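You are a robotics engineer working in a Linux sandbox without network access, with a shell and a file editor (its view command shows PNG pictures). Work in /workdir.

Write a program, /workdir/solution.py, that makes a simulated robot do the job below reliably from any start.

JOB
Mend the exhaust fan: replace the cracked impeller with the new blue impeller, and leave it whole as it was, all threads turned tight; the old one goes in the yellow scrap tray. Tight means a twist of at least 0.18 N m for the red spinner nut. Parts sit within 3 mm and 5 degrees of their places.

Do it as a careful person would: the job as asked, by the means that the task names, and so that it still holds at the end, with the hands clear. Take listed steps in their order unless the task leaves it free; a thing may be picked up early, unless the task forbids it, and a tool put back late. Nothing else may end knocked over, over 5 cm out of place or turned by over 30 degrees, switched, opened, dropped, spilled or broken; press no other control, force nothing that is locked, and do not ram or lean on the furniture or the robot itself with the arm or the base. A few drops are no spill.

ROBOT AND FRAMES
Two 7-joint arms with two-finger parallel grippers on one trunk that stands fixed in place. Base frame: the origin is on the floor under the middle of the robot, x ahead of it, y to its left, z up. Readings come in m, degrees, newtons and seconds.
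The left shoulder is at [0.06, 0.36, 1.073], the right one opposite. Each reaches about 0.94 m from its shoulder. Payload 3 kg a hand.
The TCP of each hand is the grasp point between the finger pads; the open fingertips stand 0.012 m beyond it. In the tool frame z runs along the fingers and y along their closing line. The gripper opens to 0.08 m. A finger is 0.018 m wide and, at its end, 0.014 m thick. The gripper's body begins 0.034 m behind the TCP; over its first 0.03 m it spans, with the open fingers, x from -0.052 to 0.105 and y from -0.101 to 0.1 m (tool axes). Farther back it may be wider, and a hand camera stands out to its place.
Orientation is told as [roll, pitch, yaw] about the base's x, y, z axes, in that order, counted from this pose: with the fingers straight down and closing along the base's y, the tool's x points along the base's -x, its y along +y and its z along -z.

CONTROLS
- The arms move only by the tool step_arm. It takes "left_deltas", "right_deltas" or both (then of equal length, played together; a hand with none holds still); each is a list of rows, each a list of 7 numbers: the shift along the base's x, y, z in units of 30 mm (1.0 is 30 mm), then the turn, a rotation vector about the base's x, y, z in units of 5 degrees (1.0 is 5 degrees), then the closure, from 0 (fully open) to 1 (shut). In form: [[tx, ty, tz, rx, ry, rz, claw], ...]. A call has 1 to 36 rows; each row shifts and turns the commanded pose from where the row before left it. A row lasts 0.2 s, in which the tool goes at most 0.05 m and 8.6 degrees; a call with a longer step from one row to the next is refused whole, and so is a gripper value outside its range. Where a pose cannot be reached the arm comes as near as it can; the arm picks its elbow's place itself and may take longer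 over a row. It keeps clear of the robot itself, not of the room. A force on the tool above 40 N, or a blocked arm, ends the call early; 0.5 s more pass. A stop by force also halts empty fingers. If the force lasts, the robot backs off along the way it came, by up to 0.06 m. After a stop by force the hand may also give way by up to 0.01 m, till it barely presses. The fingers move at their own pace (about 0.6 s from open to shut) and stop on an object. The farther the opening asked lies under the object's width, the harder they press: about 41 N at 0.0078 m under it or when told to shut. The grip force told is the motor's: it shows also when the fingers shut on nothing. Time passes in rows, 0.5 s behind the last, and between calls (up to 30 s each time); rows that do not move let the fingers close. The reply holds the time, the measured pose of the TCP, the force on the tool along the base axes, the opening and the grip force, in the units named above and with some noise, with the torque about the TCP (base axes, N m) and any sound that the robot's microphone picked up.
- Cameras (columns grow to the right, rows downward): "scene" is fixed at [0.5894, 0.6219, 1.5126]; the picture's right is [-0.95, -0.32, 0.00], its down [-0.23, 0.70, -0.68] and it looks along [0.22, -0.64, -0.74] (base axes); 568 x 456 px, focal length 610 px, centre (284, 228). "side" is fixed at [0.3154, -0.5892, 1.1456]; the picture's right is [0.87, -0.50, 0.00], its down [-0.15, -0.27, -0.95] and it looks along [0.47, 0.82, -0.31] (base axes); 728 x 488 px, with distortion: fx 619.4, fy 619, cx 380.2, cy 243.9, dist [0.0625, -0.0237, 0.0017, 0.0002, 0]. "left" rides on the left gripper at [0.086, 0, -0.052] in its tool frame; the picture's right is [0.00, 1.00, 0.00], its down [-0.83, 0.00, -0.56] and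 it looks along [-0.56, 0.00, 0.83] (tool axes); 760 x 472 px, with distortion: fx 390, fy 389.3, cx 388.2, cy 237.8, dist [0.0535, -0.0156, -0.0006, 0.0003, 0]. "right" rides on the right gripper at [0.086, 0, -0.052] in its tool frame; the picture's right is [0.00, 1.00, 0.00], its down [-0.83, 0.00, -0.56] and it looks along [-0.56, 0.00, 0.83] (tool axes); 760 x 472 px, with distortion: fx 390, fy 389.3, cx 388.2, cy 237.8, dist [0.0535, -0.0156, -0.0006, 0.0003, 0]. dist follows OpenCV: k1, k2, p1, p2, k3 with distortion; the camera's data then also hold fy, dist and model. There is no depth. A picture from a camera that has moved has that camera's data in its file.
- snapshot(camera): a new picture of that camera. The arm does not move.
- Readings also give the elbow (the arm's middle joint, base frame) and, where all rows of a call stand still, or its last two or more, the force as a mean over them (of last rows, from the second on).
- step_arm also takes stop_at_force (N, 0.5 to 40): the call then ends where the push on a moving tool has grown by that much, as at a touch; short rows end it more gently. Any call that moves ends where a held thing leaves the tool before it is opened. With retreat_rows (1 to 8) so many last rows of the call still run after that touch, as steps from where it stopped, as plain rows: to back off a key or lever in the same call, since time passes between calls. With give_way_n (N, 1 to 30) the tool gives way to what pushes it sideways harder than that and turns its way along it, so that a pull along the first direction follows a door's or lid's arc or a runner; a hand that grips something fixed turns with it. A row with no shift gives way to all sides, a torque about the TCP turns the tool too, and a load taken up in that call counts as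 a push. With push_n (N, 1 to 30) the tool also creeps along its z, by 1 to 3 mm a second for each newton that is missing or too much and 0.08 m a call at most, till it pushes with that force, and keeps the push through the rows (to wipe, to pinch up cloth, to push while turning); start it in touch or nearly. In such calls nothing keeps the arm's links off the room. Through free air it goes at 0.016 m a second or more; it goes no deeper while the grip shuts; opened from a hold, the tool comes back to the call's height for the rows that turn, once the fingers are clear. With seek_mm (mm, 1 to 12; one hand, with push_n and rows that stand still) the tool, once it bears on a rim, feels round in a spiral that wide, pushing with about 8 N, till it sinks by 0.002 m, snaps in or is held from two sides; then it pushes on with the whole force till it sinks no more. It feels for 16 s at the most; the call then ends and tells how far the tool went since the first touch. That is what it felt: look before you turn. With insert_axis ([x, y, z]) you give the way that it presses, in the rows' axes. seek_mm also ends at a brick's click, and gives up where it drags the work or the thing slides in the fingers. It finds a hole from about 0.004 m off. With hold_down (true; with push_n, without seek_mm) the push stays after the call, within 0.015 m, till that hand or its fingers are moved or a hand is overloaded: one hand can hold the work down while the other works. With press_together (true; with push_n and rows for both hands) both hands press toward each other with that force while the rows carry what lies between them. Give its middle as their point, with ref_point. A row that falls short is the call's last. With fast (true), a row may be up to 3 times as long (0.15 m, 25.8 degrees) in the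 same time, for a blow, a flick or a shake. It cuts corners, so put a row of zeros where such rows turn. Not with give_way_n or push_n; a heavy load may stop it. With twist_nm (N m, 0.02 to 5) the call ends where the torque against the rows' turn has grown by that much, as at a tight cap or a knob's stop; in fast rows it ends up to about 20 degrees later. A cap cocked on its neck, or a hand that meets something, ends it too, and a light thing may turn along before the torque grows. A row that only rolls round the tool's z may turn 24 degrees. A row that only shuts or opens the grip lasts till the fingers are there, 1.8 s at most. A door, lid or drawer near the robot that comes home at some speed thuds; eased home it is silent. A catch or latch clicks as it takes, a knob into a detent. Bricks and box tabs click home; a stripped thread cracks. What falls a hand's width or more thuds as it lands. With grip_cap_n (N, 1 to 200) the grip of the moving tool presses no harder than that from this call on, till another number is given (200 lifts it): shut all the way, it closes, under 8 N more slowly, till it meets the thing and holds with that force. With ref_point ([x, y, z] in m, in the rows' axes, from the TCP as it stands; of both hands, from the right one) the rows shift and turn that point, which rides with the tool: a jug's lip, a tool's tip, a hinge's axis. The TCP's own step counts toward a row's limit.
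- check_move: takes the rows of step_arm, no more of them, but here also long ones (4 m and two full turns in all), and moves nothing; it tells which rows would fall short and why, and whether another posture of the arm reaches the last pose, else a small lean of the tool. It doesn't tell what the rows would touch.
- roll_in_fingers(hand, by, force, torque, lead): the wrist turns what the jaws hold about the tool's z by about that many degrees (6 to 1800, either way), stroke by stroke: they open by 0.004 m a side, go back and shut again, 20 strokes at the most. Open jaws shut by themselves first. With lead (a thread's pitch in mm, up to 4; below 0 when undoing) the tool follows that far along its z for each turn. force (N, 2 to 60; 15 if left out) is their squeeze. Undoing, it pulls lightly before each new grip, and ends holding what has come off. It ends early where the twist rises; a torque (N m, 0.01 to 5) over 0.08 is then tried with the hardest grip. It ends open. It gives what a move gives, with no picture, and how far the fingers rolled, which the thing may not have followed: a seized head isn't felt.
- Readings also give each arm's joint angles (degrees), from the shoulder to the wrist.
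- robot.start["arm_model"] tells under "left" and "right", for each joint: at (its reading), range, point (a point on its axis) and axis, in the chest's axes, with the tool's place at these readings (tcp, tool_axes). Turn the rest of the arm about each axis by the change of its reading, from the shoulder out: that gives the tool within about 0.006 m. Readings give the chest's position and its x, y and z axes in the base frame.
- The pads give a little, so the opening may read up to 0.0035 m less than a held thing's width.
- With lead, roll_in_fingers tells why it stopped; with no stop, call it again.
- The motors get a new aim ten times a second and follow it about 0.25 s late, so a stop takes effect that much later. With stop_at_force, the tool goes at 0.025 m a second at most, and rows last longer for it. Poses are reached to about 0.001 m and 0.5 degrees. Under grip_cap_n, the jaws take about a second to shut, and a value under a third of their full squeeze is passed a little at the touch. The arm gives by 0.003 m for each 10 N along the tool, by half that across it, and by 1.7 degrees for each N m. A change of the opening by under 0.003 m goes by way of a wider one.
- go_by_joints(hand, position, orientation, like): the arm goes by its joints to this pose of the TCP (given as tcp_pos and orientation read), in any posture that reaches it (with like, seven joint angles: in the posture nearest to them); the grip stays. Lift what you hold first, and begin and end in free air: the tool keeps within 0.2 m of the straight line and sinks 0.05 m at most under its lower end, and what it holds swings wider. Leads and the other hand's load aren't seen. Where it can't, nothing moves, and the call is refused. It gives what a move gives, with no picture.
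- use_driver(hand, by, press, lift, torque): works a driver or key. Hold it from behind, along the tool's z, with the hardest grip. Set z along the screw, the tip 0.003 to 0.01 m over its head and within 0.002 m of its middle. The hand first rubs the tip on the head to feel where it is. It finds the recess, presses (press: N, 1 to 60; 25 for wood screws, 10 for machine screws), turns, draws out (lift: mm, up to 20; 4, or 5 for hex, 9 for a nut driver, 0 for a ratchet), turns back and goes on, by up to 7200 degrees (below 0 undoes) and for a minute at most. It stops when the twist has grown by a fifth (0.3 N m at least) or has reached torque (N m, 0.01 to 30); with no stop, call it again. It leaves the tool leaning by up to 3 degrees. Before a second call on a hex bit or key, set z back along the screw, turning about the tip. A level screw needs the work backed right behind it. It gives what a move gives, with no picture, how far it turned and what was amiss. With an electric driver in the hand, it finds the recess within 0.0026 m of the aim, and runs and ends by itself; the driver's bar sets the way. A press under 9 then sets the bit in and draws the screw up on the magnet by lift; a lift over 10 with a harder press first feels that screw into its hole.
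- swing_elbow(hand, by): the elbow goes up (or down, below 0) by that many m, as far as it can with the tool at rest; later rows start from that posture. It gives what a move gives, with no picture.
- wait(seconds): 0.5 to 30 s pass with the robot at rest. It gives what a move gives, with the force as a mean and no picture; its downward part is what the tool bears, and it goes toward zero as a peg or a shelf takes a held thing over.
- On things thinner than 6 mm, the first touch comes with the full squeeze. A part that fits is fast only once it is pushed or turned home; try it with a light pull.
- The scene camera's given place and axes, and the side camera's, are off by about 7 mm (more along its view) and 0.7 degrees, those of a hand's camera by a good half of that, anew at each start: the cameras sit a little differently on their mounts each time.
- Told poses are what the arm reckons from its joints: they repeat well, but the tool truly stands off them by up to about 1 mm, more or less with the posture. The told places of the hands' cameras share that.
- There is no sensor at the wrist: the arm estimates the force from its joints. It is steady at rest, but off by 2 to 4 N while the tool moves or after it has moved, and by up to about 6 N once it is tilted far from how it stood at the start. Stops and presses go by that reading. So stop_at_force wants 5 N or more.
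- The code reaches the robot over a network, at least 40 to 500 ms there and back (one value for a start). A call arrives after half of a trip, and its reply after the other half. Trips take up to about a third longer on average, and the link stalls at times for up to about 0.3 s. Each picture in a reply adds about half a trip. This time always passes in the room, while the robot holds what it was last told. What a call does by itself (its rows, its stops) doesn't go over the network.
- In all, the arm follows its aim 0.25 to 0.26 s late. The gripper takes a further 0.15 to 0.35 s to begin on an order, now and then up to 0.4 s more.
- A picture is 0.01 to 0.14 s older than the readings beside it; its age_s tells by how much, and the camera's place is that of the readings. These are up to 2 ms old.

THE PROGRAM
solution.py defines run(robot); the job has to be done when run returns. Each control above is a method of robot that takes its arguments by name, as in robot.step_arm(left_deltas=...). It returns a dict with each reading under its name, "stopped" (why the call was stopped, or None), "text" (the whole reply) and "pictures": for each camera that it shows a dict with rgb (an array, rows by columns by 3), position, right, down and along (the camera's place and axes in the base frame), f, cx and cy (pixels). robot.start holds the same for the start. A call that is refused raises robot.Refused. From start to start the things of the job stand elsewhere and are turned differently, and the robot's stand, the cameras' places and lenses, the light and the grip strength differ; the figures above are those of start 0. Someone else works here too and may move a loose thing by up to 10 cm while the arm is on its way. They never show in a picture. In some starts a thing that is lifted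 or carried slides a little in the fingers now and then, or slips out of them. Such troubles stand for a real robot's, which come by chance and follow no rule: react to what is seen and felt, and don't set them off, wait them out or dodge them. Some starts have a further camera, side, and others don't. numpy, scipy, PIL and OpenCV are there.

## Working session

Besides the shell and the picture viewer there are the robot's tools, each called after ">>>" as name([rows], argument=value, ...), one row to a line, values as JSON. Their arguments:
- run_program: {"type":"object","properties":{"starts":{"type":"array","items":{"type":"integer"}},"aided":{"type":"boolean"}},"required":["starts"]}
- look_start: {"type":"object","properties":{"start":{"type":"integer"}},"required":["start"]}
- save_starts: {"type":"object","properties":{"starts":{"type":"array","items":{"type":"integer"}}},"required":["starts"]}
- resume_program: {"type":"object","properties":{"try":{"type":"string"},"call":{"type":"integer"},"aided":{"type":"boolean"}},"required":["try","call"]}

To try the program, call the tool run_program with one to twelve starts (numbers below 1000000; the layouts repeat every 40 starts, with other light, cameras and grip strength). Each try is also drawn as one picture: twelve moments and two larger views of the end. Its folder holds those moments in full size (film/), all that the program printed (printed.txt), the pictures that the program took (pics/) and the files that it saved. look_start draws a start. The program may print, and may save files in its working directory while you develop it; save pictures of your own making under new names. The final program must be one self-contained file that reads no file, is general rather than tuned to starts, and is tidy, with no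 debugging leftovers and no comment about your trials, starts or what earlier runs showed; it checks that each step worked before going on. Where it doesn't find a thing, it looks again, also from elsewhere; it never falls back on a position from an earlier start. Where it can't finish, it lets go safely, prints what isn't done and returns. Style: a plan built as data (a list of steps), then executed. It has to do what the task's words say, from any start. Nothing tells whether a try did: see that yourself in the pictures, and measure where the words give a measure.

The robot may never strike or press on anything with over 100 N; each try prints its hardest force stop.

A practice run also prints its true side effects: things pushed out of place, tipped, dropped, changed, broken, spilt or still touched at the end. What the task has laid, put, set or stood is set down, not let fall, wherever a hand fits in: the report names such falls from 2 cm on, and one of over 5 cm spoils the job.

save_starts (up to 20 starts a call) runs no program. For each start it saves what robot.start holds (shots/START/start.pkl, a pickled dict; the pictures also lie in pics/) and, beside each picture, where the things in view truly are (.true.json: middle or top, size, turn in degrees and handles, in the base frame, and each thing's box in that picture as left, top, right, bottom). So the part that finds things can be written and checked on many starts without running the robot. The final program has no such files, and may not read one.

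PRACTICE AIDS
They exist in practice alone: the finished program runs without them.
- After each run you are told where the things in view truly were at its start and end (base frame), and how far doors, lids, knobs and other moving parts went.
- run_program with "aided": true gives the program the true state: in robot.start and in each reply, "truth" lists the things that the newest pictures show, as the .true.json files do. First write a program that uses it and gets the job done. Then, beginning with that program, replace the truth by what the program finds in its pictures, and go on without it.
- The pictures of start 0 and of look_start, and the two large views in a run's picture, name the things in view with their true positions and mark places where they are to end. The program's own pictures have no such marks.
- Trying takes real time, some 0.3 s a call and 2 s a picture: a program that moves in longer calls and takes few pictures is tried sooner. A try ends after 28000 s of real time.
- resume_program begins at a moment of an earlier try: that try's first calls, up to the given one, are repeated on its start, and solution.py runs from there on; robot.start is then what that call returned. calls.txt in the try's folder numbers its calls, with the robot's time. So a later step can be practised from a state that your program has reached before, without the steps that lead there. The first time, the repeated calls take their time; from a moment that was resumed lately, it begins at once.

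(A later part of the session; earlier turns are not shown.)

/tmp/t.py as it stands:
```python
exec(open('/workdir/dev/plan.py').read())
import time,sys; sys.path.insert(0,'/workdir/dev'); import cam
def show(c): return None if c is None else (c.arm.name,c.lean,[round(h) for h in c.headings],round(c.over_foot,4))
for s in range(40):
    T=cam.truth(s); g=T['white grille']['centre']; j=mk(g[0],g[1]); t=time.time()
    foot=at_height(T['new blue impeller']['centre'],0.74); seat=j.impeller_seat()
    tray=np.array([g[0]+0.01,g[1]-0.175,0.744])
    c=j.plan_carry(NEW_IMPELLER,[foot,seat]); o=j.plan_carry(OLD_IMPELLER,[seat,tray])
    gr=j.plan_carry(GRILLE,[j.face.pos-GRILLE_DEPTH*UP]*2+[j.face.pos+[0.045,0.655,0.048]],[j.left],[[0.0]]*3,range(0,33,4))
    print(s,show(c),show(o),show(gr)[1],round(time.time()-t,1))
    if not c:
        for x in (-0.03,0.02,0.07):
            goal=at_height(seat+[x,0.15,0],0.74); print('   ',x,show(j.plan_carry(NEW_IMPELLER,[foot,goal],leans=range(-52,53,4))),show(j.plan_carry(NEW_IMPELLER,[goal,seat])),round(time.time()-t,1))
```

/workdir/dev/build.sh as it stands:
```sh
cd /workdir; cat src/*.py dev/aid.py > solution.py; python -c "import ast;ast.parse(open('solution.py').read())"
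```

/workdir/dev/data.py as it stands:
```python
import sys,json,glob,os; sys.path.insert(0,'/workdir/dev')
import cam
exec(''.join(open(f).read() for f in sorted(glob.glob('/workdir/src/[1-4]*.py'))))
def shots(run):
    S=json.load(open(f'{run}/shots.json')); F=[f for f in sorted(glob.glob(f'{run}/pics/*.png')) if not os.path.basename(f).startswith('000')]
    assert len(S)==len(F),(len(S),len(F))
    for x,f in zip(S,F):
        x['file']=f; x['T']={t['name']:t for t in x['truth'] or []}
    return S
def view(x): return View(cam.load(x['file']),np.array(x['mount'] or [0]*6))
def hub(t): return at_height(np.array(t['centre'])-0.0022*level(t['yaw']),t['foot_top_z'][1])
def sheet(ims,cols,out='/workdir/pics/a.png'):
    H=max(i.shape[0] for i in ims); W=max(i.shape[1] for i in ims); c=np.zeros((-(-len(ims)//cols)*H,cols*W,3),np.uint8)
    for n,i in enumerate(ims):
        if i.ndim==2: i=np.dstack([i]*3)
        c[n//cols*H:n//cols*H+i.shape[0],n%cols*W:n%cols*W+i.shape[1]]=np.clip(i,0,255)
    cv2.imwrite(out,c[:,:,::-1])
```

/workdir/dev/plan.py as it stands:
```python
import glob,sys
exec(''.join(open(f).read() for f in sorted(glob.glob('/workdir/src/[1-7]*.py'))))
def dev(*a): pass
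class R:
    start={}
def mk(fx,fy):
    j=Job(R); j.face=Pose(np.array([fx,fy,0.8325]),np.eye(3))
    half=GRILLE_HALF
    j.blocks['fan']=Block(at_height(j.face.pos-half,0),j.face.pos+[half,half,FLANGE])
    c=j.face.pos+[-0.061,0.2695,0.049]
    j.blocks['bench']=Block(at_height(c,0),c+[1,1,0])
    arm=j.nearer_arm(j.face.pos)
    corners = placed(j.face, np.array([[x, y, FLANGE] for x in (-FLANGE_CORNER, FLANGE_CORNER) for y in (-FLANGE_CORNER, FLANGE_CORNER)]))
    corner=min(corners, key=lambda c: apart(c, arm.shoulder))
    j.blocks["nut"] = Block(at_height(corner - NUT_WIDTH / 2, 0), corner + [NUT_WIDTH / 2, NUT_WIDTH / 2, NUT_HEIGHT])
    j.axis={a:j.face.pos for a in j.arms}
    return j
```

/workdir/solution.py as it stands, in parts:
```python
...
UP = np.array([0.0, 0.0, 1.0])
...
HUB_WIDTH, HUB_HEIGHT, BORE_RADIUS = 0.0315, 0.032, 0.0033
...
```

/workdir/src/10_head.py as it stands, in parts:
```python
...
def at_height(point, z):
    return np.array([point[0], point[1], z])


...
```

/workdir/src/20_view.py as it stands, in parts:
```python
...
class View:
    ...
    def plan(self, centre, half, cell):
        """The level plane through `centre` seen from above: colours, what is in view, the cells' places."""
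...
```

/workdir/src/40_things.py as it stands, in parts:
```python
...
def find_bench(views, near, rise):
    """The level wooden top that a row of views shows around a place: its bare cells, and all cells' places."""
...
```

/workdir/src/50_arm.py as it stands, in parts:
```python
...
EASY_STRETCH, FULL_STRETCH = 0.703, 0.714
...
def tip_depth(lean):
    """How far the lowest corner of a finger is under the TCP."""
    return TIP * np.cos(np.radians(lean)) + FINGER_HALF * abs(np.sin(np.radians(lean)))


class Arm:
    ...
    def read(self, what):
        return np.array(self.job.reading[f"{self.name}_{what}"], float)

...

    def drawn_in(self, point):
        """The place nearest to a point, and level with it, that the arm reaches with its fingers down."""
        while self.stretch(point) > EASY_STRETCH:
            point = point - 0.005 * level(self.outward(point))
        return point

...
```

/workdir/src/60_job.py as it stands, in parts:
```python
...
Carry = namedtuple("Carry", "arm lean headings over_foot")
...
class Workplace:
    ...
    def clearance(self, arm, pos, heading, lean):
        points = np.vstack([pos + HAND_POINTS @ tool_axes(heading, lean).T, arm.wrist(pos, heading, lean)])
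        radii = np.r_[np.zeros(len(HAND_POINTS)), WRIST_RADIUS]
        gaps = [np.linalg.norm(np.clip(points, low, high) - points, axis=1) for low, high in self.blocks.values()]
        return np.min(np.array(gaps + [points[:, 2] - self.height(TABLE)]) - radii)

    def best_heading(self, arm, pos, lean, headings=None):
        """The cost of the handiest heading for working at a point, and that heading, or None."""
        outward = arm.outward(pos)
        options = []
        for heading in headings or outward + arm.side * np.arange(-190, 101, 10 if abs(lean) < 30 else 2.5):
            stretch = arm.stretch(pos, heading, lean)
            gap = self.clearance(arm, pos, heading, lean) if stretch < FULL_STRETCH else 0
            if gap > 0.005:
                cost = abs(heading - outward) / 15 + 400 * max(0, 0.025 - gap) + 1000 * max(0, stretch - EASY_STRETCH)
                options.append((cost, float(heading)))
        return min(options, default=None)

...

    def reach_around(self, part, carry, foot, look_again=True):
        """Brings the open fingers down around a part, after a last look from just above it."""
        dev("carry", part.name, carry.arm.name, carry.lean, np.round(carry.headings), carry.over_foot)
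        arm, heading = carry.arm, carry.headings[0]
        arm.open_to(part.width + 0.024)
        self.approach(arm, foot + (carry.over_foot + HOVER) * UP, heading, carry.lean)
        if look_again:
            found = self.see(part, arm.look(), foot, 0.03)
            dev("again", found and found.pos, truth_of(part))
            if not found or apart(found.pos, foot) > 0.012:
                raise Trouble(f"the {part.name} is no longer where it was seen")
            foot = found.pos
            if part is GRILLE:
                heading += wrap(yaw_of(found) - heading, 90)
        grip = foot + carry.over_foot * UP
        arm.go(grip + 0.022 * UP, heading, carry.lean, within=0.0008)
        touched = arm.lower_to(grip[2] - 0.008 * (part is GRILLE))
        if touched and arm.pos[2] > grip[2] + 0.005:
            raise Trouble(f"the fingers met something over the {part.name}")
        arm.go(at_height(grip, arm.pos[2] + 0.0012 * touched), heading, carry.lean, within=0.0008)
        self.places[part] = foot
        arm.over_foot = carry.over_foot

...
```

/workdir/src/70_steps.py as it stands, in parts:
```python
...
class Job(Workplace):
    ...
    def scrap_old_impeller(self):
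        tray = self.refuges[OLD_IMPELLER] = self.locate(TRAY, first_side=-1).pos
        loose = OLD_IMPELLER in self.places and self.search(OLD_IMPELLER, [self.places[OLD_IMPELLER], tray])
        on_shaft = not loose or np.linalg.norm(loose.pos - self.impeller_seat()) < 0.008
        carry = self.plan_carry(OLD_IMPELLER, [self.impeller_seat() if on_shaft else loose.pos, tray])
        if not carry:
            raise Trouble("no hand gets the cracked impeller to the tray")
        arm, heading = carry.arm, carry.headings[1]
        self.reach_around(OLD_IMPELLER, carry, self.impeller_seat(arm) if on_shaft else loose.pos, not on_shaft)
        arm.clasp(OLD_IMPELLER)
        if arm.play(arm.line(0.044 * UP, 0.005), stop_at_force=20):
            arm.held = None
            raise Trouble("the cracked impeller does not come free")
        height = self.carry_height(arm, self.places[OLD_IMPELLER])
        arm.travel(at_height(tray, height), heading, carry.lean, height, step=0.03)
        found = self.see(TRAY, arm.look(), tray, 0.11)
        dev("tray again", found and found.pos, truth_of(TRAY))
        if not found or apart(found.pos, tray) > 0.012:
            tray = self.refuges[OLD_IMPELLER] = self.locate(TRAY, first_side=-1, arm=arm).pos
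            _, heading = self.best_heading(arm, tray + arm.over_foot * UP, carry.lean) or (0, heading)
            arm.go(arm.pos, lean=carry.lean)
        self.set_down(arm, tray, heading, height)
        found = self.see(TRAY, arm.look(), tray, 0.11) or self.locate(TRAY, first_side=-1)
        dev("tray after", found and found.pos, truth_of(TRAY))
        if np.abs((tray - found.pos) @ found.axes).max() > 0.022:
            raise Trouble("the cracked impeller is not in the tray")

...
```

```bash
cd /workdir; python3 - <<'E'
s=open('src/60_job.py').read()
a=s.index("    def best_heading("); b=s.index("    def reach_around(")
s=s[:a]+'''    def rate_headings(self, arm, pos, lean, headings=None):
        """The headings with which an arm can work at a point, each after its cost, the handiest first."""
        outward = arm.outward(pos)
        options = []
        for heading in headings or outward + arm.side * np.arange(-190, 101, 10 if abs(lean) < 30 else 2.5):
            stretch = arm.stretch(pos, heading, lean)
            gap = self.clearance(arm, pos, heading, lean) if stretch < FULL_STRETCH else 0
            if gap > 0.005:
                cost = abs(heading - outward) / 15 + 400 * max(0, 0.025 - gap) + 1000 * max(0, stretch - EASY_STRETCH)
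                options.append((cost, float(heading)))
        return sorted(options)

    def plan_carry(self, part, feet, arms=None, headings=None, leans=range(-36, 37, 4)):
        """An arm, one lean and a heading for each place of the part's foot that keep the hand clear, or None."""
        least, best = np.inf, None
        higher_grips = (0, 0.002, 0.004) if part.width == HUB_WIDTH else (0,)
        for lean, higher, arm in product(sorted(leans, key=abs), higher_grips, arms or self.arms):
            base_cost, over_foot = abs(lean) + 2000 * higher, part.grip + higher + tip_depth(lean)
            if base_cost >= least:
                continue
            grips = [foot + over_foot * UP for foot in feet]
            rated = [self.rate_headings(arm, grip, lean, choice)[:10]
                     for grip, choice in zip(grips, headings or [None] * len(feet))]
            for costs, chosen in (zip(*options) for options in product(*rated)):
                cost = base_cost + sum(costs) + np.ptp(chosen) / 100
                if cost < least and arm.reaches_all_along(np.c_[grips, chosen], lean):
                    least, best = cost, Carry(arm, lean, chosen, over_foot)
        return best

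'''+s[b:]
open('src/60_job.py','w').write(s)
def sub(f,a,b):
    s=open(f).read(); assert s.count(a)==1,(f,a,s.count(a)); open(f,'w').write(s.replace(a,b))
sub('src/50_arm.py','''    def drawn_in(self, point):''','''    def reaches_all_along(self, stops, lean):
        """Whether the arm follows the straight way through (x, y, z, heading) stops at one lean."""
        return all(self.stretch(stop[:3], stop[3], lean) < FULL_STRETCH
                   for stop in np.linspace(stops[:-1], stops[1:], 9).reshape(-1, 4))

    def drawn_in(self, point):''')
sub('src/70_steps.py','''            _, heading = self.best_heading(arm, tray + arm.over_foot * UP, carry.lean) or (0, heading)
''','''            _, heading = min(self.rate_headings(arm, tray + arm.over_foot * UP, carry.lean), default=(0, heading))
''')
E
python3 /tmp/t.py | sed 's/np.float64//g' | awk 'NR==1||/None|^ / || /^(4|6|7|10|23|24|25|27|29|35|38|39) /'
```

```text
0 ('left', 0, [50, -22], (0.032)) ('right', 16, [50, 48], (0.034)) 20 0.2
4 ('left', 0, [45, -29], (0.032)) ('right', 0, [-9, 57], (0.032)) 0 0.2
6 ('right', 0, [79, 18], (0.032)) ('right', 0, [18, 64], (0.032)) 20 0.2
7 ('left', 0, [-84, -26], (0.032)) ('right', 0, [-6, 61], (0.032)) 0 0.2
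8 None ('right', 0, [19, 64], (0.032)) 4 1.0
    -0.03 ('left', -52, [-149, -188], (0.0345)) ('right', 0, [72, 19], (0.032)) 2.8
    0.02 None ('right', 0, [60, 19], (0.032)) 4.2
    0.07 ('right', -40, [217, 216], (0.039)) ('right', 0, [38, 19], (0.032)) 5.4
10 ('left', 0, [-52, -24], (0.032)) ('right', 4, [-18, 60], (0.0326)) 4 0.1
23 ('left', 12, [-49, -49], (0.0336)) ('right', 0, [24, 61], (0.032)) 16 0.3
24 ('left', 8, [23, 9], (0.0331)) ('right', 0, [25, 62], (0.032)) 0 0.2
25 ('left', -12, [-137, -199], (0.0336)) ('right', 0, [24, 61], (0.032)) 16 0.8
27 ('left', 0, [60, -22], (0.032)) ('right', 16, [50, 48], (0.034)) 20 0.4
29 ('left', 0, [-52, -22], (0.032)) ('right', 16, [50, 48], (0.034)) 20 0.3
35 ('right', 0, [-55, 22], (0.032)) ('right', 0, [22, 58], (0.032)) 8 0.1
38 ('left', 4, [0, 17], (0.0326)) ('right', 0, [27, 63], (0.032)) 0 0.2
39 ('right', 0, [63, 22], (0.032)) ('right', 0, [22, 58], (0.032)) 8 0.1
```

```bash
cd /workdir; sh dev/build.sh; python3 -c "import solution" ; rm -f log.txt
```

```text
(no output)
```

>>> run_program(starts=[8,25,24,27,6,35,38,4], aided=true)

```text
start 8: the program ran to its end; ended at 455 s after 174 calls; force stops 0; side effects: none; picture: runs/021_start8/film.png
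truly, at the start (base frame, m): new blue impeller middle [0.851, 0.042, 0.756], turned -103.0 degrees; red spinner nut middle [0.685, -0.14, 0.815], turned -90.0 degrees; white grille middle [0.685, -0.14, 0.822], turned -90.0 degrees; cracked impeller middle [0.685, -0.142, 0.79], turned -90.0 degrees; scrap top [0.695, -0.315, 0.744], turned -90.0 degrees; kitchen scale tare button middle [0.724, 0.265, 0.899], slid to -0.0 (shut 0.0, open 0.002); white outlet module middle [0.64, -0.48, 0.754], turned -90.0 degrees; yellow scrap tray middle [0.695, -0.315, 0.752], turned -90.0 degrees; kitchen scale middle [0.81, 0.32, 0.889], turned -90.0 degrees; white switch module middle [0.64, -0.549, 0.756], turned -90.0 degrees; speed knob middle [0.75, -0.455, 0.749], turned -90.0 degrees; black fuse module middle [0.64, -0.606, 0.758], turned -90.0 degrees; white switch module middle [0.64, -0.663, 0.756], turned -90.0 degrees
truly, at the end (base frame, m): new blue impeller middle [0.682, -0.139, 0.79], turned 165.0 degrees; red spinner nut middle [0.685, -0.14, 0.815], turned 100.0 degrees; white grille middle [0.685, -0.14, 0.822], turned -90.0 degrees; cracked impeller middle [0.696, -0.314, 0.76], turned -37.0 degrees; scrap top [0.695, -0.315, 0.744], turned -90.0 degrees; kitchen scale tare button middle [0.724, 0.265, 0.899], slid to -0.0 (shut 0.0, open 0.002); white outlet module middle [0.64, -0.48, 0.754], turned -90.0 degrees; kitchen scale middle [0.81, 0.32, 0.889], turned -90.0 degrees; yellow scrap tray middle [0.695, -0.315, 0.752], turned -90.0 degrees; white switch module middle [0.64, -0.549, 0.756], turned -90.0 degrees; black fuse module middle [0.64, -0.606, 0.758], turned -90.0 degrees
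truly, parts that move: kitchen scale tare button slides from 0 (shut) to 2 (open) mm: -0 at the start, -0 to -0 on the way, -0 at the end; right test bench drawer slides from 0 (shut) to 385 (open) mm: 0 at the start, 0 to 0 on the way, 0 at the end; red test button slides from 0 (shut) to 4 (open) mm: -0 at the start, -0 to -0 on the way, -0 at the end; tester power switch slides from 0 (shut) to 18 (open) mm: 0 at the start, 0 to 0 on the way, 0 at the end; tester needle turns from 0 (shut) to 95 (open) degrees: 0 at the start, 0 to 0 on the way, 0 at the end; heat knob turns from 0 (shut) to 270 (open) degrees: 0 at the start, 0 to 0 on the way, 0 at the end
The nut held against a twist of 0.21 N m.
The fan is mended.

start 25: the program ran to its end; ended at 544 s after 208 calls; force stops 0; side effects: none; picture: runs/021_start25/film.png
truly, at the start (base frame, m): new blue impeller middle [0.803, 0.136, 0.756], turned -102.0 degrees; red spinner nut middle [0.785, -0.04, 0.815], turned -90.0 degrees; white grille middle [0.785, -0.04, 0.822], turned -90.0 degrees; cracked impeller middle [0.785, -0.042, 0.79], turned -90.0 degrees; scrap top [0.795, -0.215, 0.744], turned -90.0 degrees; white outlet module middle [0.74, -0.38, 0.754], turned -90.0 degrees; kitchen scale middle [0.91, 0.42, 0.889], turned -90.0 degrees
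truly, at the end (base frame, m): new blue impeller middle [0.783, -0.041, 0.79], turned -139.0 degrees; red spinner nut middle [0.785, -0.04, 0.815], turned 103.0 degrees; white grille middle [0.785, -0.04, 0.822], turned -90.0 degrees; cracked impeller middle [0.794, -0.215, 0.76], turned -44.0 degrees; scrap top [0.795, -0.215, 0.744], turned -90.0 degrees; white outlet module middle [0.74, -0.38, 0.754], turned -90.0 degrees; white switch module middle [0.74, -0.449, 0.756], turned -90.0 degrees
truly, parts that move: kitchen scale tare button slides from 0 (shut) to 2 (open) mm: -0 at the start, -0 to -0 on the way, -0 at the end; right test bench drawer slides from 0 (shut) to 385 (open) mm: 0 at the start, 0 to 0 on the way, 0 at the end; red test button slides from 0 (shut) to 4 (open) mm: -0 at the start, -0 to -0 on the way, -0 at the end; tester power switch slides from 0 (shut) to 18 (open) mm: 0 at the start, 0 to 0 on the way, 0 at the end; tester needle turns from 0 (shut) to 95 (open) degrees: 0 at the start, 0 to 0 on the way, 0 at the end
Could not take the grille off: the grille slipped out of the fingers.
Could not take the grille off: the grille slipped out of the fingers.
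Could not fit the new impeller: the new impeller is no longer where it was seen.
Could not fit the new impeller: the new impeller slipped out of the fingers.
The nut held against a twist of 0.21 N m.
The fan is mended.

start 24: the program ran to its end; ended at 470 s after 162 calls; force stops 0; side effects: none; picture: runs/021_start24/film.png
truly, at the start (base frame, m): new blue impeller middle [0.828, 0.123, 0.756], turned 119.0 degrees; red spinner nut middle [0.735, -0.04, 0.815], turned -90.0 degrees; white grille middle [0.735, -0.04, 0.822], turned -90.0 degrees; cracked impeller middle [0.735, -0.042, 0.79], turned -90.0 degrees; scrap top [0.745, -0.215, 0.744], turned -90.0 degrees; kitchen scale tare button middle [0.774, 0.365, 0.899], slid to -0.0 (shut 0.0, open 0.002); white outlet module middle [0.69, -0.38, 0.754], turned -90.0 degrees; yellow scrap tray middle [0.745, -0.215, 0.752], turned -90.0 degrees; white switch module middle [0.69, -0.449, 0.756], turned -90.0 degrees; kitchen scale middle [0.86, 0.42, 0.889], turned -90.0 degrees; speed knob middle [0.8, -0.355, 0.749], turned -90.0 degrees; black fuse module middle [0.69, -0.506, 0.758], turned -90.0 degrees
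truly, at the end (base frame, m): new blue impeller middle [0.734, -0.038, 0.79], turned 115.0 degrees; red spinner nut middle [0.735, -0.04, 0.815], turned 99.0 degrees; white grille middle [0.735, -0.04, 0.822], turned -90.0 degrees; cracked impeller middle [0.744, -0.216, 0.76], turned -49.0 degrees; scrap top [0.745, -0.215, 0.744], turned -90.0 degrees; kitchen scale tare button middle [0.774, 0.365, 0.899], slid to -0.0 (shut 0.0, open 0.002); white outlet module middle [0.69, -0.38, 0.754], turned -90.0 degrees; white switch module middle [0.69, -0.449, 0.756], turned -90.0 degrees; black fuse module middle [0.69, -0.506, 0.758], turned -90.0 degrees; white switch module middle [0.69, -0.563, 0.756], turned -90.0 degrees
truly, parts that move: kitchen scale tare button slides from 0 (shut) to 2 (open) mm: -0 at the start, -0 to -0 on the way, -0 at the end; red test button slides from 0 (shut) to 4 (open) mm: -0 at the start, -0 to -0 on the way, -0 at the end; right test bench drawer slides from 0 (shut) to 385 (open) mm: 0 at the start, 0 to 0 on the way, 0 at the end; tester power switch slides from 0 (shut) to 18 (open) mm: 0 at the start, 0 to 0 on the way, 0 at the end; tester needle turns from 0 (shut) to 95 (open) degrees: 0 at the start, 0 to 0 on the way, 0 at the end
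The nut held against a twist of 0.21 N m.
The fan is mended.

start 27: the program ran to its end; ended at 444 s after 164 calls; force stops 0; side effects: none; picture: runs/021_start27/film.png
truly, at the start (base frame, m): new blue impeller middle [0.807, 0.225, 0.756], turned 95.0 degrees; red spinner nut middle [0.785, 0.06, 0.815], turned -90.0 degrees; white grille middle [0.785, 0.06, 0.822], turned -90.0 degrees; cracked impeller middle [0.785, 0.058, 0.79], turned -90.0 degrees; scrap top [0.795, -0.115, 0.744], turned -90.0 degrees; kitchen scale tare button middle [0.824, 0.465, 0.899], slid to -0.0 (shut 0.0, open 0.002); white outlet module middle [0.74, -0.28, 0.754], turned -90.0 degrees; yellow scrap tray middle [0.795, -0.115, 0.752], turned -90.0 degrees; white switch module middle [0.74, -0.349, 0.756], turned -90.0 degrees; black fuse module middle [0.74, -0.406, 0.758], turned -90.0 degrees; speed knob middle [0.85, -0.255, 0.749], turned -90.0 degrees; kitchen scale middle [0.91, 0.52, 0.889], turned -90.0 degrees
truly, at the end (base frame, m): new blue impeller middle [0.787, 0.061, 0.79], turned 13.0 degrees; red spinner nut middle [0.785, 0.06, 0.815], turned 140.0 degrees; white grille middle [0.785, 0.06, 0.822], turned -90.0 degrees; cracked impeller middle [0.794, -0.118, 0.76], turned -82.0 degrees; scrap top [0.795, -0.115, 0.744], turned -90.0 degrees; kitchen scale tare button middle [0.824, 0.465, 0.899], slid to -0.0 (shut 0.0, open 0.002); white switch module middle [0.74, -0.349, 0.756], turned -90.0 degrees; black fuse module middle [0.74, -0.406, 0.758], turned -90.0 degrees; white outlet module middle [0.74, -0.28, 0.754], turned -90.0 degrees; white switch module middle [0.74, -0.463, 0.756], turned -90.0 degrees
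truly, parts that move: kitchen scale tare button slides from 0 (shut) to 2 (open) mm: -0 at the start, -0 to -0 on the way, -0 at the end; right test bench drawer slides from 0 (shut) to 385 (open) mm: 0 at the start, 0 to 0 on the way, 0 at the end; red test button slides from 0 (shut) to 4 (open) mm: -0 at the start, -0 to -0 on the way, -0 at the end; tester power switch slides from 0 (shut) to 18 (open) mm: 0 at the start, 0 to 0 on the way, 0 at the end; tester needle turns from 0 (shut) to 95 (open) degrees: 0 at the start, 0 to 0 on the way, 0 at the end
The nut held against a twist of 0.21 N m.
The fan is mended.

start 6: the program ran to its end; ended at 485 s after 168 calls; force stops 0; side effects: none; picture: runs/021_start6/film.png
truly, at the start (base frame, m): new blue impeller middle [0.7, -0.006, 0.756], turned -128.0 degrees; red spinner nut middle [0.735, -0.14, 0.815], turned -90.0 degrees; white grille middle [0.735, -0.14, 0.822], turned -90.0 degrees; cracked impeller middle [0.735, -0.142, 0.79], turned -90.0 degrees; scrap top [0.745, -0.315, 0.744], turned -90.0 degrees; kitchen scale tare button middle [0.774, 0.265, 0.899], slid to -0.0 (shut 0.0, open 0.002); kitchen scale middle [0.86, 0.32, 0.889], turned -90.0 degrees; white outlet module middle [0.69, -0.48, 0.754], turned -90.0 degrees; white switch module middle [0.69, -0.549, 0.756], turned -90.0 degrees; yellow scrap tray middle [0.745, -0.315, 0.752], turned -90.0 degrees; black fuse module middle [0.69, -0.606, 0.758], turned -90.0 degrees
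truly, at the end (base frame, m): new blue impeller middle [0.732, -0.14, 0.79], turned 171.0 degrees; red spinner nut middle [0.735, -0.14, 0.815], turned 106.0 degrees; white grille middle [0.735, -0.14, 0.822], turned -90.0 degrees; cracked impeller middle [0.745, -0.316, 0.76], turned -37.0 degrees; scrap top [0.745, -0.315, 0.744], turned -90.0 degrees; kitchen scale tare button middle [0.774, 0.265, 0.899], slid to -0.0 (shut 0.0, open 0.002); white outlet module middle [0.69, -0.48, 0.754], turned -90.0 degrees; white switch module middle [0.69, -0.549, 0.756], turned -90.0 degrees; yellow scrap tray middle [0.745, -0.315, 0.752], turned -90.0 degrees
truly, parts that move: kitchen scale tare button slides from 0 (shut) to 2 (open) mm: -0 at the start, -0 to -0 on the way, -0 at the end; right test bench drawer slides from 0 (shut) to 385 (open) mm: 0 at the start, 0 to 0 on the way, 0 at the end; red test button slides from 0 (shut) to 4 (open) mm: -0 at the start, -0 to -0 on the way, -0 at the end; tester power switch slides from 0 (shut) to 18 (open) mm: 0 at the start, 0 to 0 on the way, 0 at the end; tester needle turns from 0 (shut) to 95 (open) degrees: 0 at the start, 0 to 0 on the way, 0 at the end; heat knob turns from 0 (shut) to 270 (open) degrees: 0 at the start, 0 to 0 on the way, 0 at the end
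The nut held against a twist of 0.21 N m.
The fan is mended.

start 35: the program ran to its end; ended at 487 s after 180 calls; force stops 0; side effects: none; picture: runs/021_start35/film.png
truly, at the start (base frame, m): new blue impeller middle [0.683, 0.069, 0.756], turned 85.0 degrees; red spinner nut middle [0.735, -0.09, 0.815], turned -90.0 degrees; white grille middle [0.735, -0.09, 0.822], turned -90.0 degrees; cracked impeller middle [0.735, -0.092, 0.79], turned -90.0 degrees; scrap top [0.745, -0.265, 0.744], turned -90.0 degrees; kitchen scale tare button middle [0.774, 0.315, 0.899], slid to -0.0 (shut 0.0, open 0.002); kitchen scale middle [0.86, 0.37, 0.889], turned -90.0 degrees
truly, at the end (base frame, m): new blue impeller middle [0.733, -0.089, 0.79], turned 163.0 degrees; red spinner nut middle [0.735, -0.09, 0.815], turned 92.0 degrees; white grille middle [0.735, -0.09, 0.822], turned -90.0 degrees; cracked impeller middle [0.746, -0.266, 0.76], turned -45.0 degrees; scrap top [0.745, -0.265, 0.744], turned -90.0 degrees; kitchen scale tare button middle [0.774, 0.315, 0.899], slid to -0.0 (shut 0.0, open 0.002); white outlet module middle [0.69, -0.43, 0.754], turned -90.0 degrees; white switch module middle [0.69, -0.499, 0.756], turned -90.0 degrees; black fuse module middle [0.69, -0.556, 0.758], turned -90.0 degrees; kitchen scale middle [0.86, 0.37, 0.889], turned -90.0 degrees; yellow scrap tray middle [0.745, -0.265, 0.752], turned -90.0 degrees
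truly, parts that move: kitchen scale tare button slides from 0 (shut) to 2 (open) mm: -0 at the start, -0 to -0 on the way, -0 at the end; red test button slides from 0 (shut) to 4 (open) mm: -0 at the start, -0 to -0 on the way, -0 at the end; right test bench drawer slides from 0 (shut) to 385 (open) mm: 0 at the start, 0 to 0 on the way, 0 at the end; tester power switch slides from 0 (shut) to 18 (open) mm: 0 at the start, 0 to 0 on the way, 0 at the end; tester needle turns from 0 (shut) to 95 (open) degrees: 0 at the start, 0 to 0 on the way, 0 at the end; heat knob turns from 0 (shut) to 270 (open) degrees: 0 at the start, 0 to 0 on the way, 0 at the end
The nut held against a twist of 0.21 N m.
Could not put the grille on: the fingers did not close on the grille (gap 0.000 m).
The fan is mended.

start 38: the program ran to its end; ended at 497 s after 166 calls; force stops 0; side effects: none; picture: runs/021_start38/film.png
truly, at the start (base frame, m): new blue impeller middle [0.811, 0.087, 0.756], turned -15.0 degrees; red spinner nut middle [0.685, -0.04, 0.815], turned -90.0 degrees; white grille middle [0.685, -0.04, 0.822], turned -90.0 degrees; cracked impeller middle [0.685, -0.042, 0.79], turned -90.0 degrees; scrap top [0.695, -0.215, 0.744], turned -90.0 degrees; kitchen scale tare button middle [0.724, 0.365, 0.899], slid to -0.0 (shut 0.0, open 0.002); white outlet module middle [0.64, -0.38, 0.754], turned -90.0 degrees; yellow scrap tray middle [0.695, -0.215, 0.752], turned -90.0 degrees; kitchen scale middle [0.81, 0.42, 0.889], turned -90.0 degrees; white switch module middle [0.64, -0.449, 0.756], turned -90.0 degrees; speed knob middle [0.75, -0.355, 0.749], turned -90.0 degrees; black fuse module middle [0.64, -0.506, 0.758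], turned -90.0 degrees
truly, at the end (base frame, m): new blue impeller middle [0.687, -0.04, 0.79], turned 2.0 degrees; red spinner nut middle [0.685, -0.04, 0.815], turned 104.0 degrees; white grille middle [0.685, -0.04, 0.822], turned -90.0 degrees; cracked impeller middle [0.694, -0.215, 0.76], turned -47.0 degrees; scrap top [0.695, -0.215, 0.744], turned -90.0 degrees; kitchen scale tare button middle [0.724, 0.365, 0.899], slid to -0.0 (shut 0.0, open 0.002); white outlet module middle [0.64, -0.38, 0.754], turned -90.0 degrees; white switch module middle [0.64, -0.449, 0.756], turned -90.0 degrees; black fuse module middle [0.64, -0.506, 0.758], turned -90.0 degrees; kitchen scale middle [0.81, 0.42, 0.889], turned -90.0 degrees; white switch module middle [0.64, -0.563, 0.756], turned -90.0 degrees; yellow scrap tray middle [0.695, -0.215, 0.752], turned -90.0 degrees; speed knob middle [0.75, -0.355, 0.749], turned -90.0 degrees
truly, parts that move: kitchen scale tare button slides from 0 (shut) to 2 (open) mm: -0 at the start, -0 to -0 on the way, -0 at the end; right test bench drawer slides from 0 (shut) to 385 (open) mm: 0 at the start, 0 to 0 on the way, 0 at the end; red test button slides from 0 (shut) to 4 (open) mm: -0 at the start, -0 to -0 on the way, -0 at the end; tester power switch slides from 0 (shut) to 18 (open) mm: 0 at the start, 0 to 0 on the way, 0 at the end; tester needle turns from 0 (shut) to 95 (open) degrees: 0 at the start, 0 to 0 on the way, 0 at the end
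The nut held against a twist of 0.21 N m.
The fan is mended.

start 4: the program ran to its end; ended at 313 s after 98 calls; force stops 0; side effects: none; picture: runs/021_start4/film.png
truly, at the start (base frame, m): new blue impeller middle [0.782, 0.171, 0.756], turned -74.0 degrees; red spinner nut middle [0.685, 0.01, 0.815], turned -90.0 degrees; white grille middle [0.685, 0.01, 0.822], turned -90.0 degrees; cracked impeller middle [0.685, 0.008, 0.79], turned -90.0 degrees; scrap top [0.695, -0.165, 0.744], turned -90.0 degrees; kitchen scale tare button middle [0.724, 0.415, 0.899], slid to -0.0 (shut 0.0, open 0.002); white outlet module middle [0.64, -0.33, 0.754], turned -90.0 degrees; white switch module middle [0.64, -0.399, 0.756], turned -90.0 degrees; yellow scrap tray middle [0.695, -0.165, 0.752], turned -90.0 degrees; kitchen scale middle [0.81, 0.47, 0.889], turned -90.0 degrees; black fuse module middle [0.64, -0.456, 0.758], turned -90.0 degrees; speed knob middle [0.75, -0.305, 0.749], turned -90.0 degrees; white switch module middle [0.64, -0.513, 0.756], turned -90.0 degrees
truly, at the end (base frame, m): new blue impeller middle [0.782, 0.171, 0.756], turned -74.0 degrees; red spinner nut middle [0.633, 0.062, 0.816], turned 52.0 degrees; white grille middle [0.732, 0.661, 0.902], turned -90.0 degrees; cracked impeller middle [0.696, -0.166, 0.76], turned -13.0 degrees; scrap top [0.695, -0.165, 0.744], turned -90.0 degrees; kitchen scale tare button middle [0.724, 0.415, 0.899], slid to -0.0 (shut 0.0, open 0.002); white switch module middle [0.64, -0.399, 0.756], turned -90.0 degrees; white outlet module middle [0.64, -0.33, 0.754], turned -90.0 degrees; black fuse module middle [0.64, -0.456, 0.758], turned -90.0 degrees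; white switch module middle [0.64, -0.513, 0.756], turned -90.0 degrees; kitchen scale middle [0.81, 0.47, 0.889], turned -90.0 degrees; grey regulator module middle [0.64, -0.582, 0.759], turned -90.0 degrees; speed knob middle [0.75, -0.305, 0.749], turned -90.0 degrees
truly, parts that move: kitchen scale tare button slides from 0 (shut) to 2 (open) mm: -0 at the start, -0 to -0 on the way, -0 at the end; right test bench drawer slides from 0 (shut) to 385 (open) mm: 0 at the start, 0 to 0 on the way, 0 at the end; red test button slides from 0 (shut) to 4 (open) mm: -0 at the start, -0 to -0 on the way, -0 at the end; tester power switch slides from 0 (shut) to 18 (open) mm: 0 at the start, 0 to 0 on the way, 0 at the end; tester needle turns from 0 (shut) to 95 (open) degrees: 0 at the start, 0 to 0 on the way, 0 at the end
Could not fit the new impeller: no hand gets at the new impeller.
Could not fit the new impeller: no hand gets at the new impeller.
Could not fit the new impeller: no hand gets at the new impeller.
Could not fit the new impeller: no hand gets at the new impeller.
Could not fit the new impeller: no hand gets at the new impeller.
Not done: fit the new impeller; screw the nut on and tighten it; put the grille on; clear the hands
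```

```bash
cd /workdir; for s in 4 25 35; do echo "#### $s"; grep -v "^  \." runs/021_start$s/log.txt | cut -c1-230 | head -70; done
```

```text
#### 4
== find the fan 0.0000
== line the hand cameras up on the grille 0.0000
calib right [0.0007,-0.0015,-0.0004] -0.1330
calib left [-0.0009,-0.0009,-0.0004] -0.5556
== find a free place for the grille 49.8000
parking [0.0461,0.6506,0.0496] 0.0285
bench [-0.0604,0.1916,0.0496]
== take the grille off 59.0000
carry grille left 0 [-1.,-1.,0.] 0.0455
seat [-0.0007,-0.,-0.0001] -0.4863 0.1628
set down grille [0.0013,-0.0002,0.0042]
== unscrew the spinner nut 97.5000
carry spinner nut left 0 [16.] 0.0150
axis [-0.0008,-0.0008,-0.0004]
strokes 10
== set the nut aside 192.2000
set down spinner nut [-0.0001,-0.0006,-0.001]
nut parked [0.6319,0.0613,0.8066] true [0.633,0.062,0.806] 52 0
== put the cracked impeller in the scrap tray 201.2000
found scrap tray [0.6941,-0.1649,0.7436] 0.0000 0.0000 true [0.695,-0.165,0.74] -90 0
carry cracked impeller right 0 [-9.,67.] 0.0320
tray again [0.6961,-0.1669,0.7436] true [0.695,-0.165,0.74] -90 0
set down cracked impeller [-0.,-0.,-0.0009]
tray after [0.6961,-0.1669,0.7436] true [0.695,-0.165,0.74] -90 0
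== fit the new impeller 235.6000
found new impeller [0.7808,0.1719,0.7396] 0.0000 0.0000 true [0.7814,0.1731,0.74] -74 0
!! no hand gets at the new impeller [0.6661,0.1806,0.9713] [0.4498,-0.3591,1.073] []
    true [0.732,0.661,0.88] -90 0 true [0.633,0.062,0.806] 52 0 true [0.6939,-0.1655,0.744] -13 0 true [0.7814,0.1731,0.74] -74 0 true [0.695,-0.165,0.74] -90 0
== fit the new impeller 243.2000
found new impeller [0.7804,0.1722,0.7396] 0.0000 0.0000 true [0.7814,0.1731,0.74] -74 0
!! no hand gets at the new impeller [0.7422,0.1822,0.9726] [0.4499,-0.3591,1.073] []
    true [0.732,0.661,0.88] -90 0 true [0.633,0.062,0.806] 52 0 true [0.6939,-0.1655,0.744] -13 0 true [0.7814,0.1731,0.74] -74 0 true [0.695,-0.165,0.74] -90 0
== fit the new impeller 257.4000
found new impeller [0.7804,0.1722,0.7396] 0.0000 0.0000 true [0.7814,0.1731,0.74] -74 0
!! no hand gets at the new impeller [0.7421,0.1822,0.9726] [0.4498,-0.359,1.0729] []
    true [0.732,0.661,0.88] -90 0 true [0.633,0.062,0.806] 52 0 true [0.6939,-0.1655,0.744] -13 0 true [0.7814,0.1731,0.74] -74 0 true [0.695,-0.165,0.74] -90 0
== fit the new impeller 272.1000
found new impeller [0.7804,0.1725,0.7396] 0.0000 0.0000 true [0.7814,0.1731,0.74] -74 0
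!! no hand gets at the new impeller [0.7409,0.1824,0.9717] [0.4498,-0.359,1.0729] []
    true [0.732,0.661,0.88] -90 0 true [0.633,0.062,0.806] 52 0 true [0.6939,-0.1655,0.744] -13 0 true [0.7814,0.1731,0.74] -74 0 true [0.695,-0.165,0.74] -90 0
== fit the new impeller 286.9000
found new impeller [0.7804,0.1725,0.7396] 0.0000 0.0000 true [0.7814,0.1731,0.74] -74 0
!! no hand gets at the new impeller [0.742,0.1824,0.9722] [0.4498,-0.359,1.0729] []
    true [0.732,0.661,0.88] -90 0 true [0.633,0.062,0.806] 52 0 true [0.6939,-0.1655,0.744] -13 0 true [0.7814,0.1731,0.74] -74 0 true [0.695,-0.165,0.74] -90 0
#### 25
== find the fan 0.0000
== line the hand cameras up on the grille 0.0000
calib left [0.0006,-0.0007,-0.] -0.1520
calib right [-0.0004,0.0003,-0.] 0.2673
== find a free place for the grille 48.6000
parking [0.0391,0.6533,0.05] 0.0255
bench [-0.0629,0.2753,0.05]
== take the grille off 59.7000
carry grille left 16 [0.,0.,0.] 0.0475
seat [0.0011,-0.0003,-0.] -0.1049 0.2188
!! the grille slipped out of the fingers [0.7898,0.036,0.9758] [0.4501,-0.3587,1.073] [' 8 (left hand): the held thing left the tool']
    true [0.795,-0.04,0.8] -90 2 true [0.785,-0.04,0.806] -90 0 true [0.785,-0.0398,0.774] -90 0 true [0.8035,0.1382,0.74] -102 0 true [0.795,-0.215,0.74] -90 0
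== take the grille off 86.8000
found grille [0.7961,-0.0414,0.8024] -0.1601 2.3196 true [0.795,-0.04,0.8] -90 2
carry grille left 16 [-0.,0.,0.] 0.0475
again [0.7964,-0.0409,0.8024] true [0.795,-0.04,0.8] -90 2
!! the grille slipped out of the fingers [0.8244,0.6133,0.9497] [0.4505,-0.3598,1.0728] [' 28 (left hand): the held thing left the tool']
    true [0.823,0.615,0.88] -88 0 true [0.785,-0.04,0.806] -90 0 true [0.785,-0.0398,0.774] -90 0 true [0.8035,0.1382,0.74] -102 0 true [0.795,-0.215,0.74] -90 0
== take the grille off 115.0000
found grille [0.8239,0.6144,0.8798] 1.9476 0.1613 true [0.823,0.615,0.88] -88 0
carry grille left 12 [2.,0.,0.] 0.0471
again [0.8239,0.6148,0.8795] true [0.823,0.615,0.88] -88 0
set down grille [-0.0001,0.0007,-0.0024]
== unscrew the spinner nut 145.5000
carry spinner nut right 0 [69.] 0.0150
axis [-0.0001,-0.0003,-0.]
strokes 10
== set the nut aside 241.5000
set down spinner nut [0.0005,0.0002,0.0003]
nut parked [0.7329,-0.0912,0.807] true [0.733,-0.091,0.806] 8 0
== put the cracked impeller in the scrap tray 251.4000
found scrap tray [0.7926,-0.2137,0.744] 0.0000 0.0000 true [0.795,-0.215,0.74] -90 0
carry cracked impeller right 0 [24.,61.] 0.0320
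tray again [0.7946,-0.2157,0.744] true [0.795,-0.215,0.74] -90 0
set down cracked impeller [0.0008,0.0001,0.0029]
tray after [0.7946,-0.2157,0.744] true [0.795,-0.215,0.74] -90 0
== fit the new impeller 279.7000
found new impeller [0.8046,0.1378,0.74] 0.0000 0.0000 true [0.8035,0.1382,0.74] -102 0
carry new impeller left -12 [-137.,-199.] 0.0336
again None true [0.8573,0.1452,0.74] -99 0
!! the new impeller is no longer where it was seen [0.8037,0.1375,0.8436] [0.4495,-0.3596,1.0724] []
    true [0.823,0.614,0.88] -89 0 true [0.733,-0.091,0.806] 8 0 true [0.7924,-0.2135,0.744] -44 0 true [0.8933,0.1492,0.74] -99 0 true [0.795,-0.215,0.74] -90 0
== fit the new impeller 302.8000
found new impeller [0.8942,0.1487,0.74] 0.0000 0.0000 true [0.8933,0.1492,0.74] -99 0
carry new impeller left -44 [-147.,-190.] 0.0349
again [0.8942,0.1487,0.74] true [0.8933,0.1492,0.74] -99 0
!! the new impeller slipped out of the fingers [0.7552,0.1102,0.7946] [0.4493,-0.3598,1.0725] [' 15 (left hand): the held thing left the tool']
    true [0.823,0.614,0.88] -89 0 true [0.733,-0.091,0.806] 8 0 true [0.7924,-0.2135,0.744] -44 0 true [0.7547,0.1094,0.74] -139 0 true [0.795,-0.215,0.74] -90 0
== fit the new impeller 339.3000
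found new impeller [0.7552,0.1088,0.74] 0.0000 0.0000 true [0.7547,0.1094,0.74] -139 0
carry new impeller left 16 [-50.,-49.] 0.0340
again [0.7552,0.1091,0.74] true [0.7547,0.1094,0.74] -139 0
seek [-0.0003,-0.0001,-0.] ['the left : [-0.0005, 0.0001, 0.0]', ' 3 (left hand): it sank and bears again, or is held from two sides']
fitted [0.7856,-0.0404,0.774] true [0.7847,-0.0396,0.774] -139 0
== screw the nut on and tighten it 377.6000
carry spinner nut right 0 [69.] 0.0135
again [0.733,-0.0909,0.807] true [0.733,-0.091,0.806] 8 0
seek [0.0001,0.0002,-0.0006] ['the right : [0.0, 0.0, 0.0]', ' 3 (right hand): it sank and bears again, or is held from two sides']
first [0.0002,0.0001,-0.0011] None
turned 2191.6003 2350
== put the grille on 501.2000
found grille [0.8233,0.6136,0.88] 0.2998 0.1076 true [0.823,0.614,0.88] -89 0
carry grille left 12 [0.,0.,0.] 0.0471
again [0.8234,0.6139,0.8795] true [0.823,0.614,0.88] -89 0
held [0.,-0.0001,-0.015] -0.0269 0.2434
pressed [-0.0003,0.0001,-0.0003] ['heard: snap', ' 12 (left hand): the force on the tool changed by as much as was asked; the commanded pose']
found grille [0.7857,-0.0409,0.8] -0.1954 0.1711 true [0.785,-0.04,0.8] -90 0
== clear the hands 538.7000
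#### 35
== find the fan 0.0000
== line the hand cameras up on the grille 0.0000
calib left [0.0003,-0.0003,0.0002] 0.0910
calib right [0.0013,-0.001,0.0002] -0.0935
== find a free place for the grille 51.5000
parking [0.0453,0.652,0.0502] 0.0285
bench [-0.0612,0.274,0.0502]
== take the grille off 63.4000
carry grille left 8 [-0.,-0.,0.] 0.0466
seat [0.0002,-0.,0.0004] 0.0384 0.1909
set down grille [0.0016,-0.0008,-0.0026]
== unscrew the spinner nut 103.3000
carry spinner nut right 0 [67.] 0.0150
axis [0.0002,-0.0004,0.0002]
strokes 10
== set the nut aside 203.0000
set down spinner nut [0.0013,-0.0003,-0.0004]
nut parked [0.6867,-0.1441,0.8072] true [0.685,-0.143,0.806] 7 0
== put the cracked impeller in the scrap tray 213.5000
found scrap tray [0.7443,-0.265,0.7442] 0.0000 0.0000 true [0.745,-0.265,0.74] -90 0
carry cracked impeller right 0 [22.,58.] 0.0320
tray again [0.7463,-0.267,0.7442] true [0.745,-0.265,0.74] -90 0
set down cracked impeller [-0.0006,0.0004,-0.0006]
tray after [0.7463,-0.267,0.7442] true [0.745,-0.265,0.74] -90 0
== fit the new impeller 244.1000
found new impeller [0.6828,0.0666,0.7402] 0.0000 0.0000 true [0.6828,0.0668,0.74] 85 0
carry new impeller right 0 [-56.,22.] 0.0320
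again [0.6842,0.0659,0.7402] true [0.6828,0.0668,0.74] 85 0
seek [0.0022,0.001,-0.0005] ['the right : [0.0008, 0.0004, -0.0001]', ' 3 (right hand): it sank and bears again, or is held from two sides']
fitted [0.737,-0.0908,0.7742] true [0.7351,-0.0896,0.774] 163 0
== screw the nut on and tighten it 293.5000
carry spinner nut right 0 [67.] 0.0135
again [0.6865,-0.1438,0.8072] true [0.685,-0.143,0.806] 7 0
seek [-0.0001,-0.0002,-0.0005] ['the right : [0.0, 0.0, 0.0]', ' 3 (right hand): it sank and bears again, or is held from two sides']
first [-0.0001,0.0001,-0.0009] None
turned 2183.1000 2350
== put the grille on 417.1000
found grille [0.7819,0.5609,0.8801] -0.1043 0.2085 true [0.781,0.561,0.88] -90 0
carry grille left 8 [-0.,-0.,0.] 0.0466
again [0.7817,0.5611,0.8802] true [0.781,0.561,0.88] -90 0
!! the fingers did not close on the grille (gap 0.000 m) [0.7822,0.5613,0.925] [0.4491,-0.3595,1.0716] []
    true [0.861,0.581,0.88] -92 0 true [0.735,-0.09,0.806] 92 0 true [0.7444,-0.2644,0.744] -45 0 true [0.7351,-0.0896,0.774] 163 0 true [0.745,-0.265,0.74] -90 0
== put the grille on 444.1000
found grille [0.8617,0.5809,0.8798] -1.5114 0.1052 true [0.861,0.581,0.88] -92 0
carry grille left 12 [-2.,-0.,0.] 0.0471
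again [0.8618,0.5807,0.8803] true [0.861,0.581,0.88] -92 0
held [-0.0002,-0.0001,-0.0143] -0.2586 0.1506
pressed [0.0003,-0.0003,-0.] ['heard: snap']
found grille [0.7352,-0.0902,0.8003] 0.2236 0.0262 true [0.735,-0.09,0.8] -90 0
== clear the hands 482.0000
```

```bash
cd /workdir; cat > /tmp/t.py <<'E'
exec(open('/workdir/dev/data.py').read())
ims=[]
for run in ['021_start4','021_start6','021_start24','021_start38']:
    S=shots('/workdir/runs/'+run); g=S[0]['T']['white grille']['centre']; face=at_height(g,0.8325)
    views=[view(x) for x in S[6:9]]
    bare,places=find_bench(views,face+[0.05,0.53,0.03],0.1)
    row=[cv2.resize(v.plan(places[240,240],0.36,0.0015)[0][::-1,::-1],(320,320)) for v in views]+[cv2.resize(bare[::-1,::-1]*255,(320,320))]
    ims+=row
sheet(ims,4)
E
python3 /tmp/t.py; grep -h "^bench" runs/02[1]*/log.txt runs/019*/log.txt
```

```text
bench [-0.0591,0.2688,0.0473]
bench [-0.0629,0.2753,0.05]
bench [-0.0611,0.2675,0.0498]
bench [-0.0612,0.274,0.0502]
bench [-0.0621,0.2737,0.0502]
bench [-0.0604,0.1916,0.0496]
bench [-0.0612,0.2701,0.0496]
bench [-0.0624,0.2709,0.05]
bench [-0.0616,0.2697,0.0473]
bench [-0.0608,0.2693,0.0502]
```

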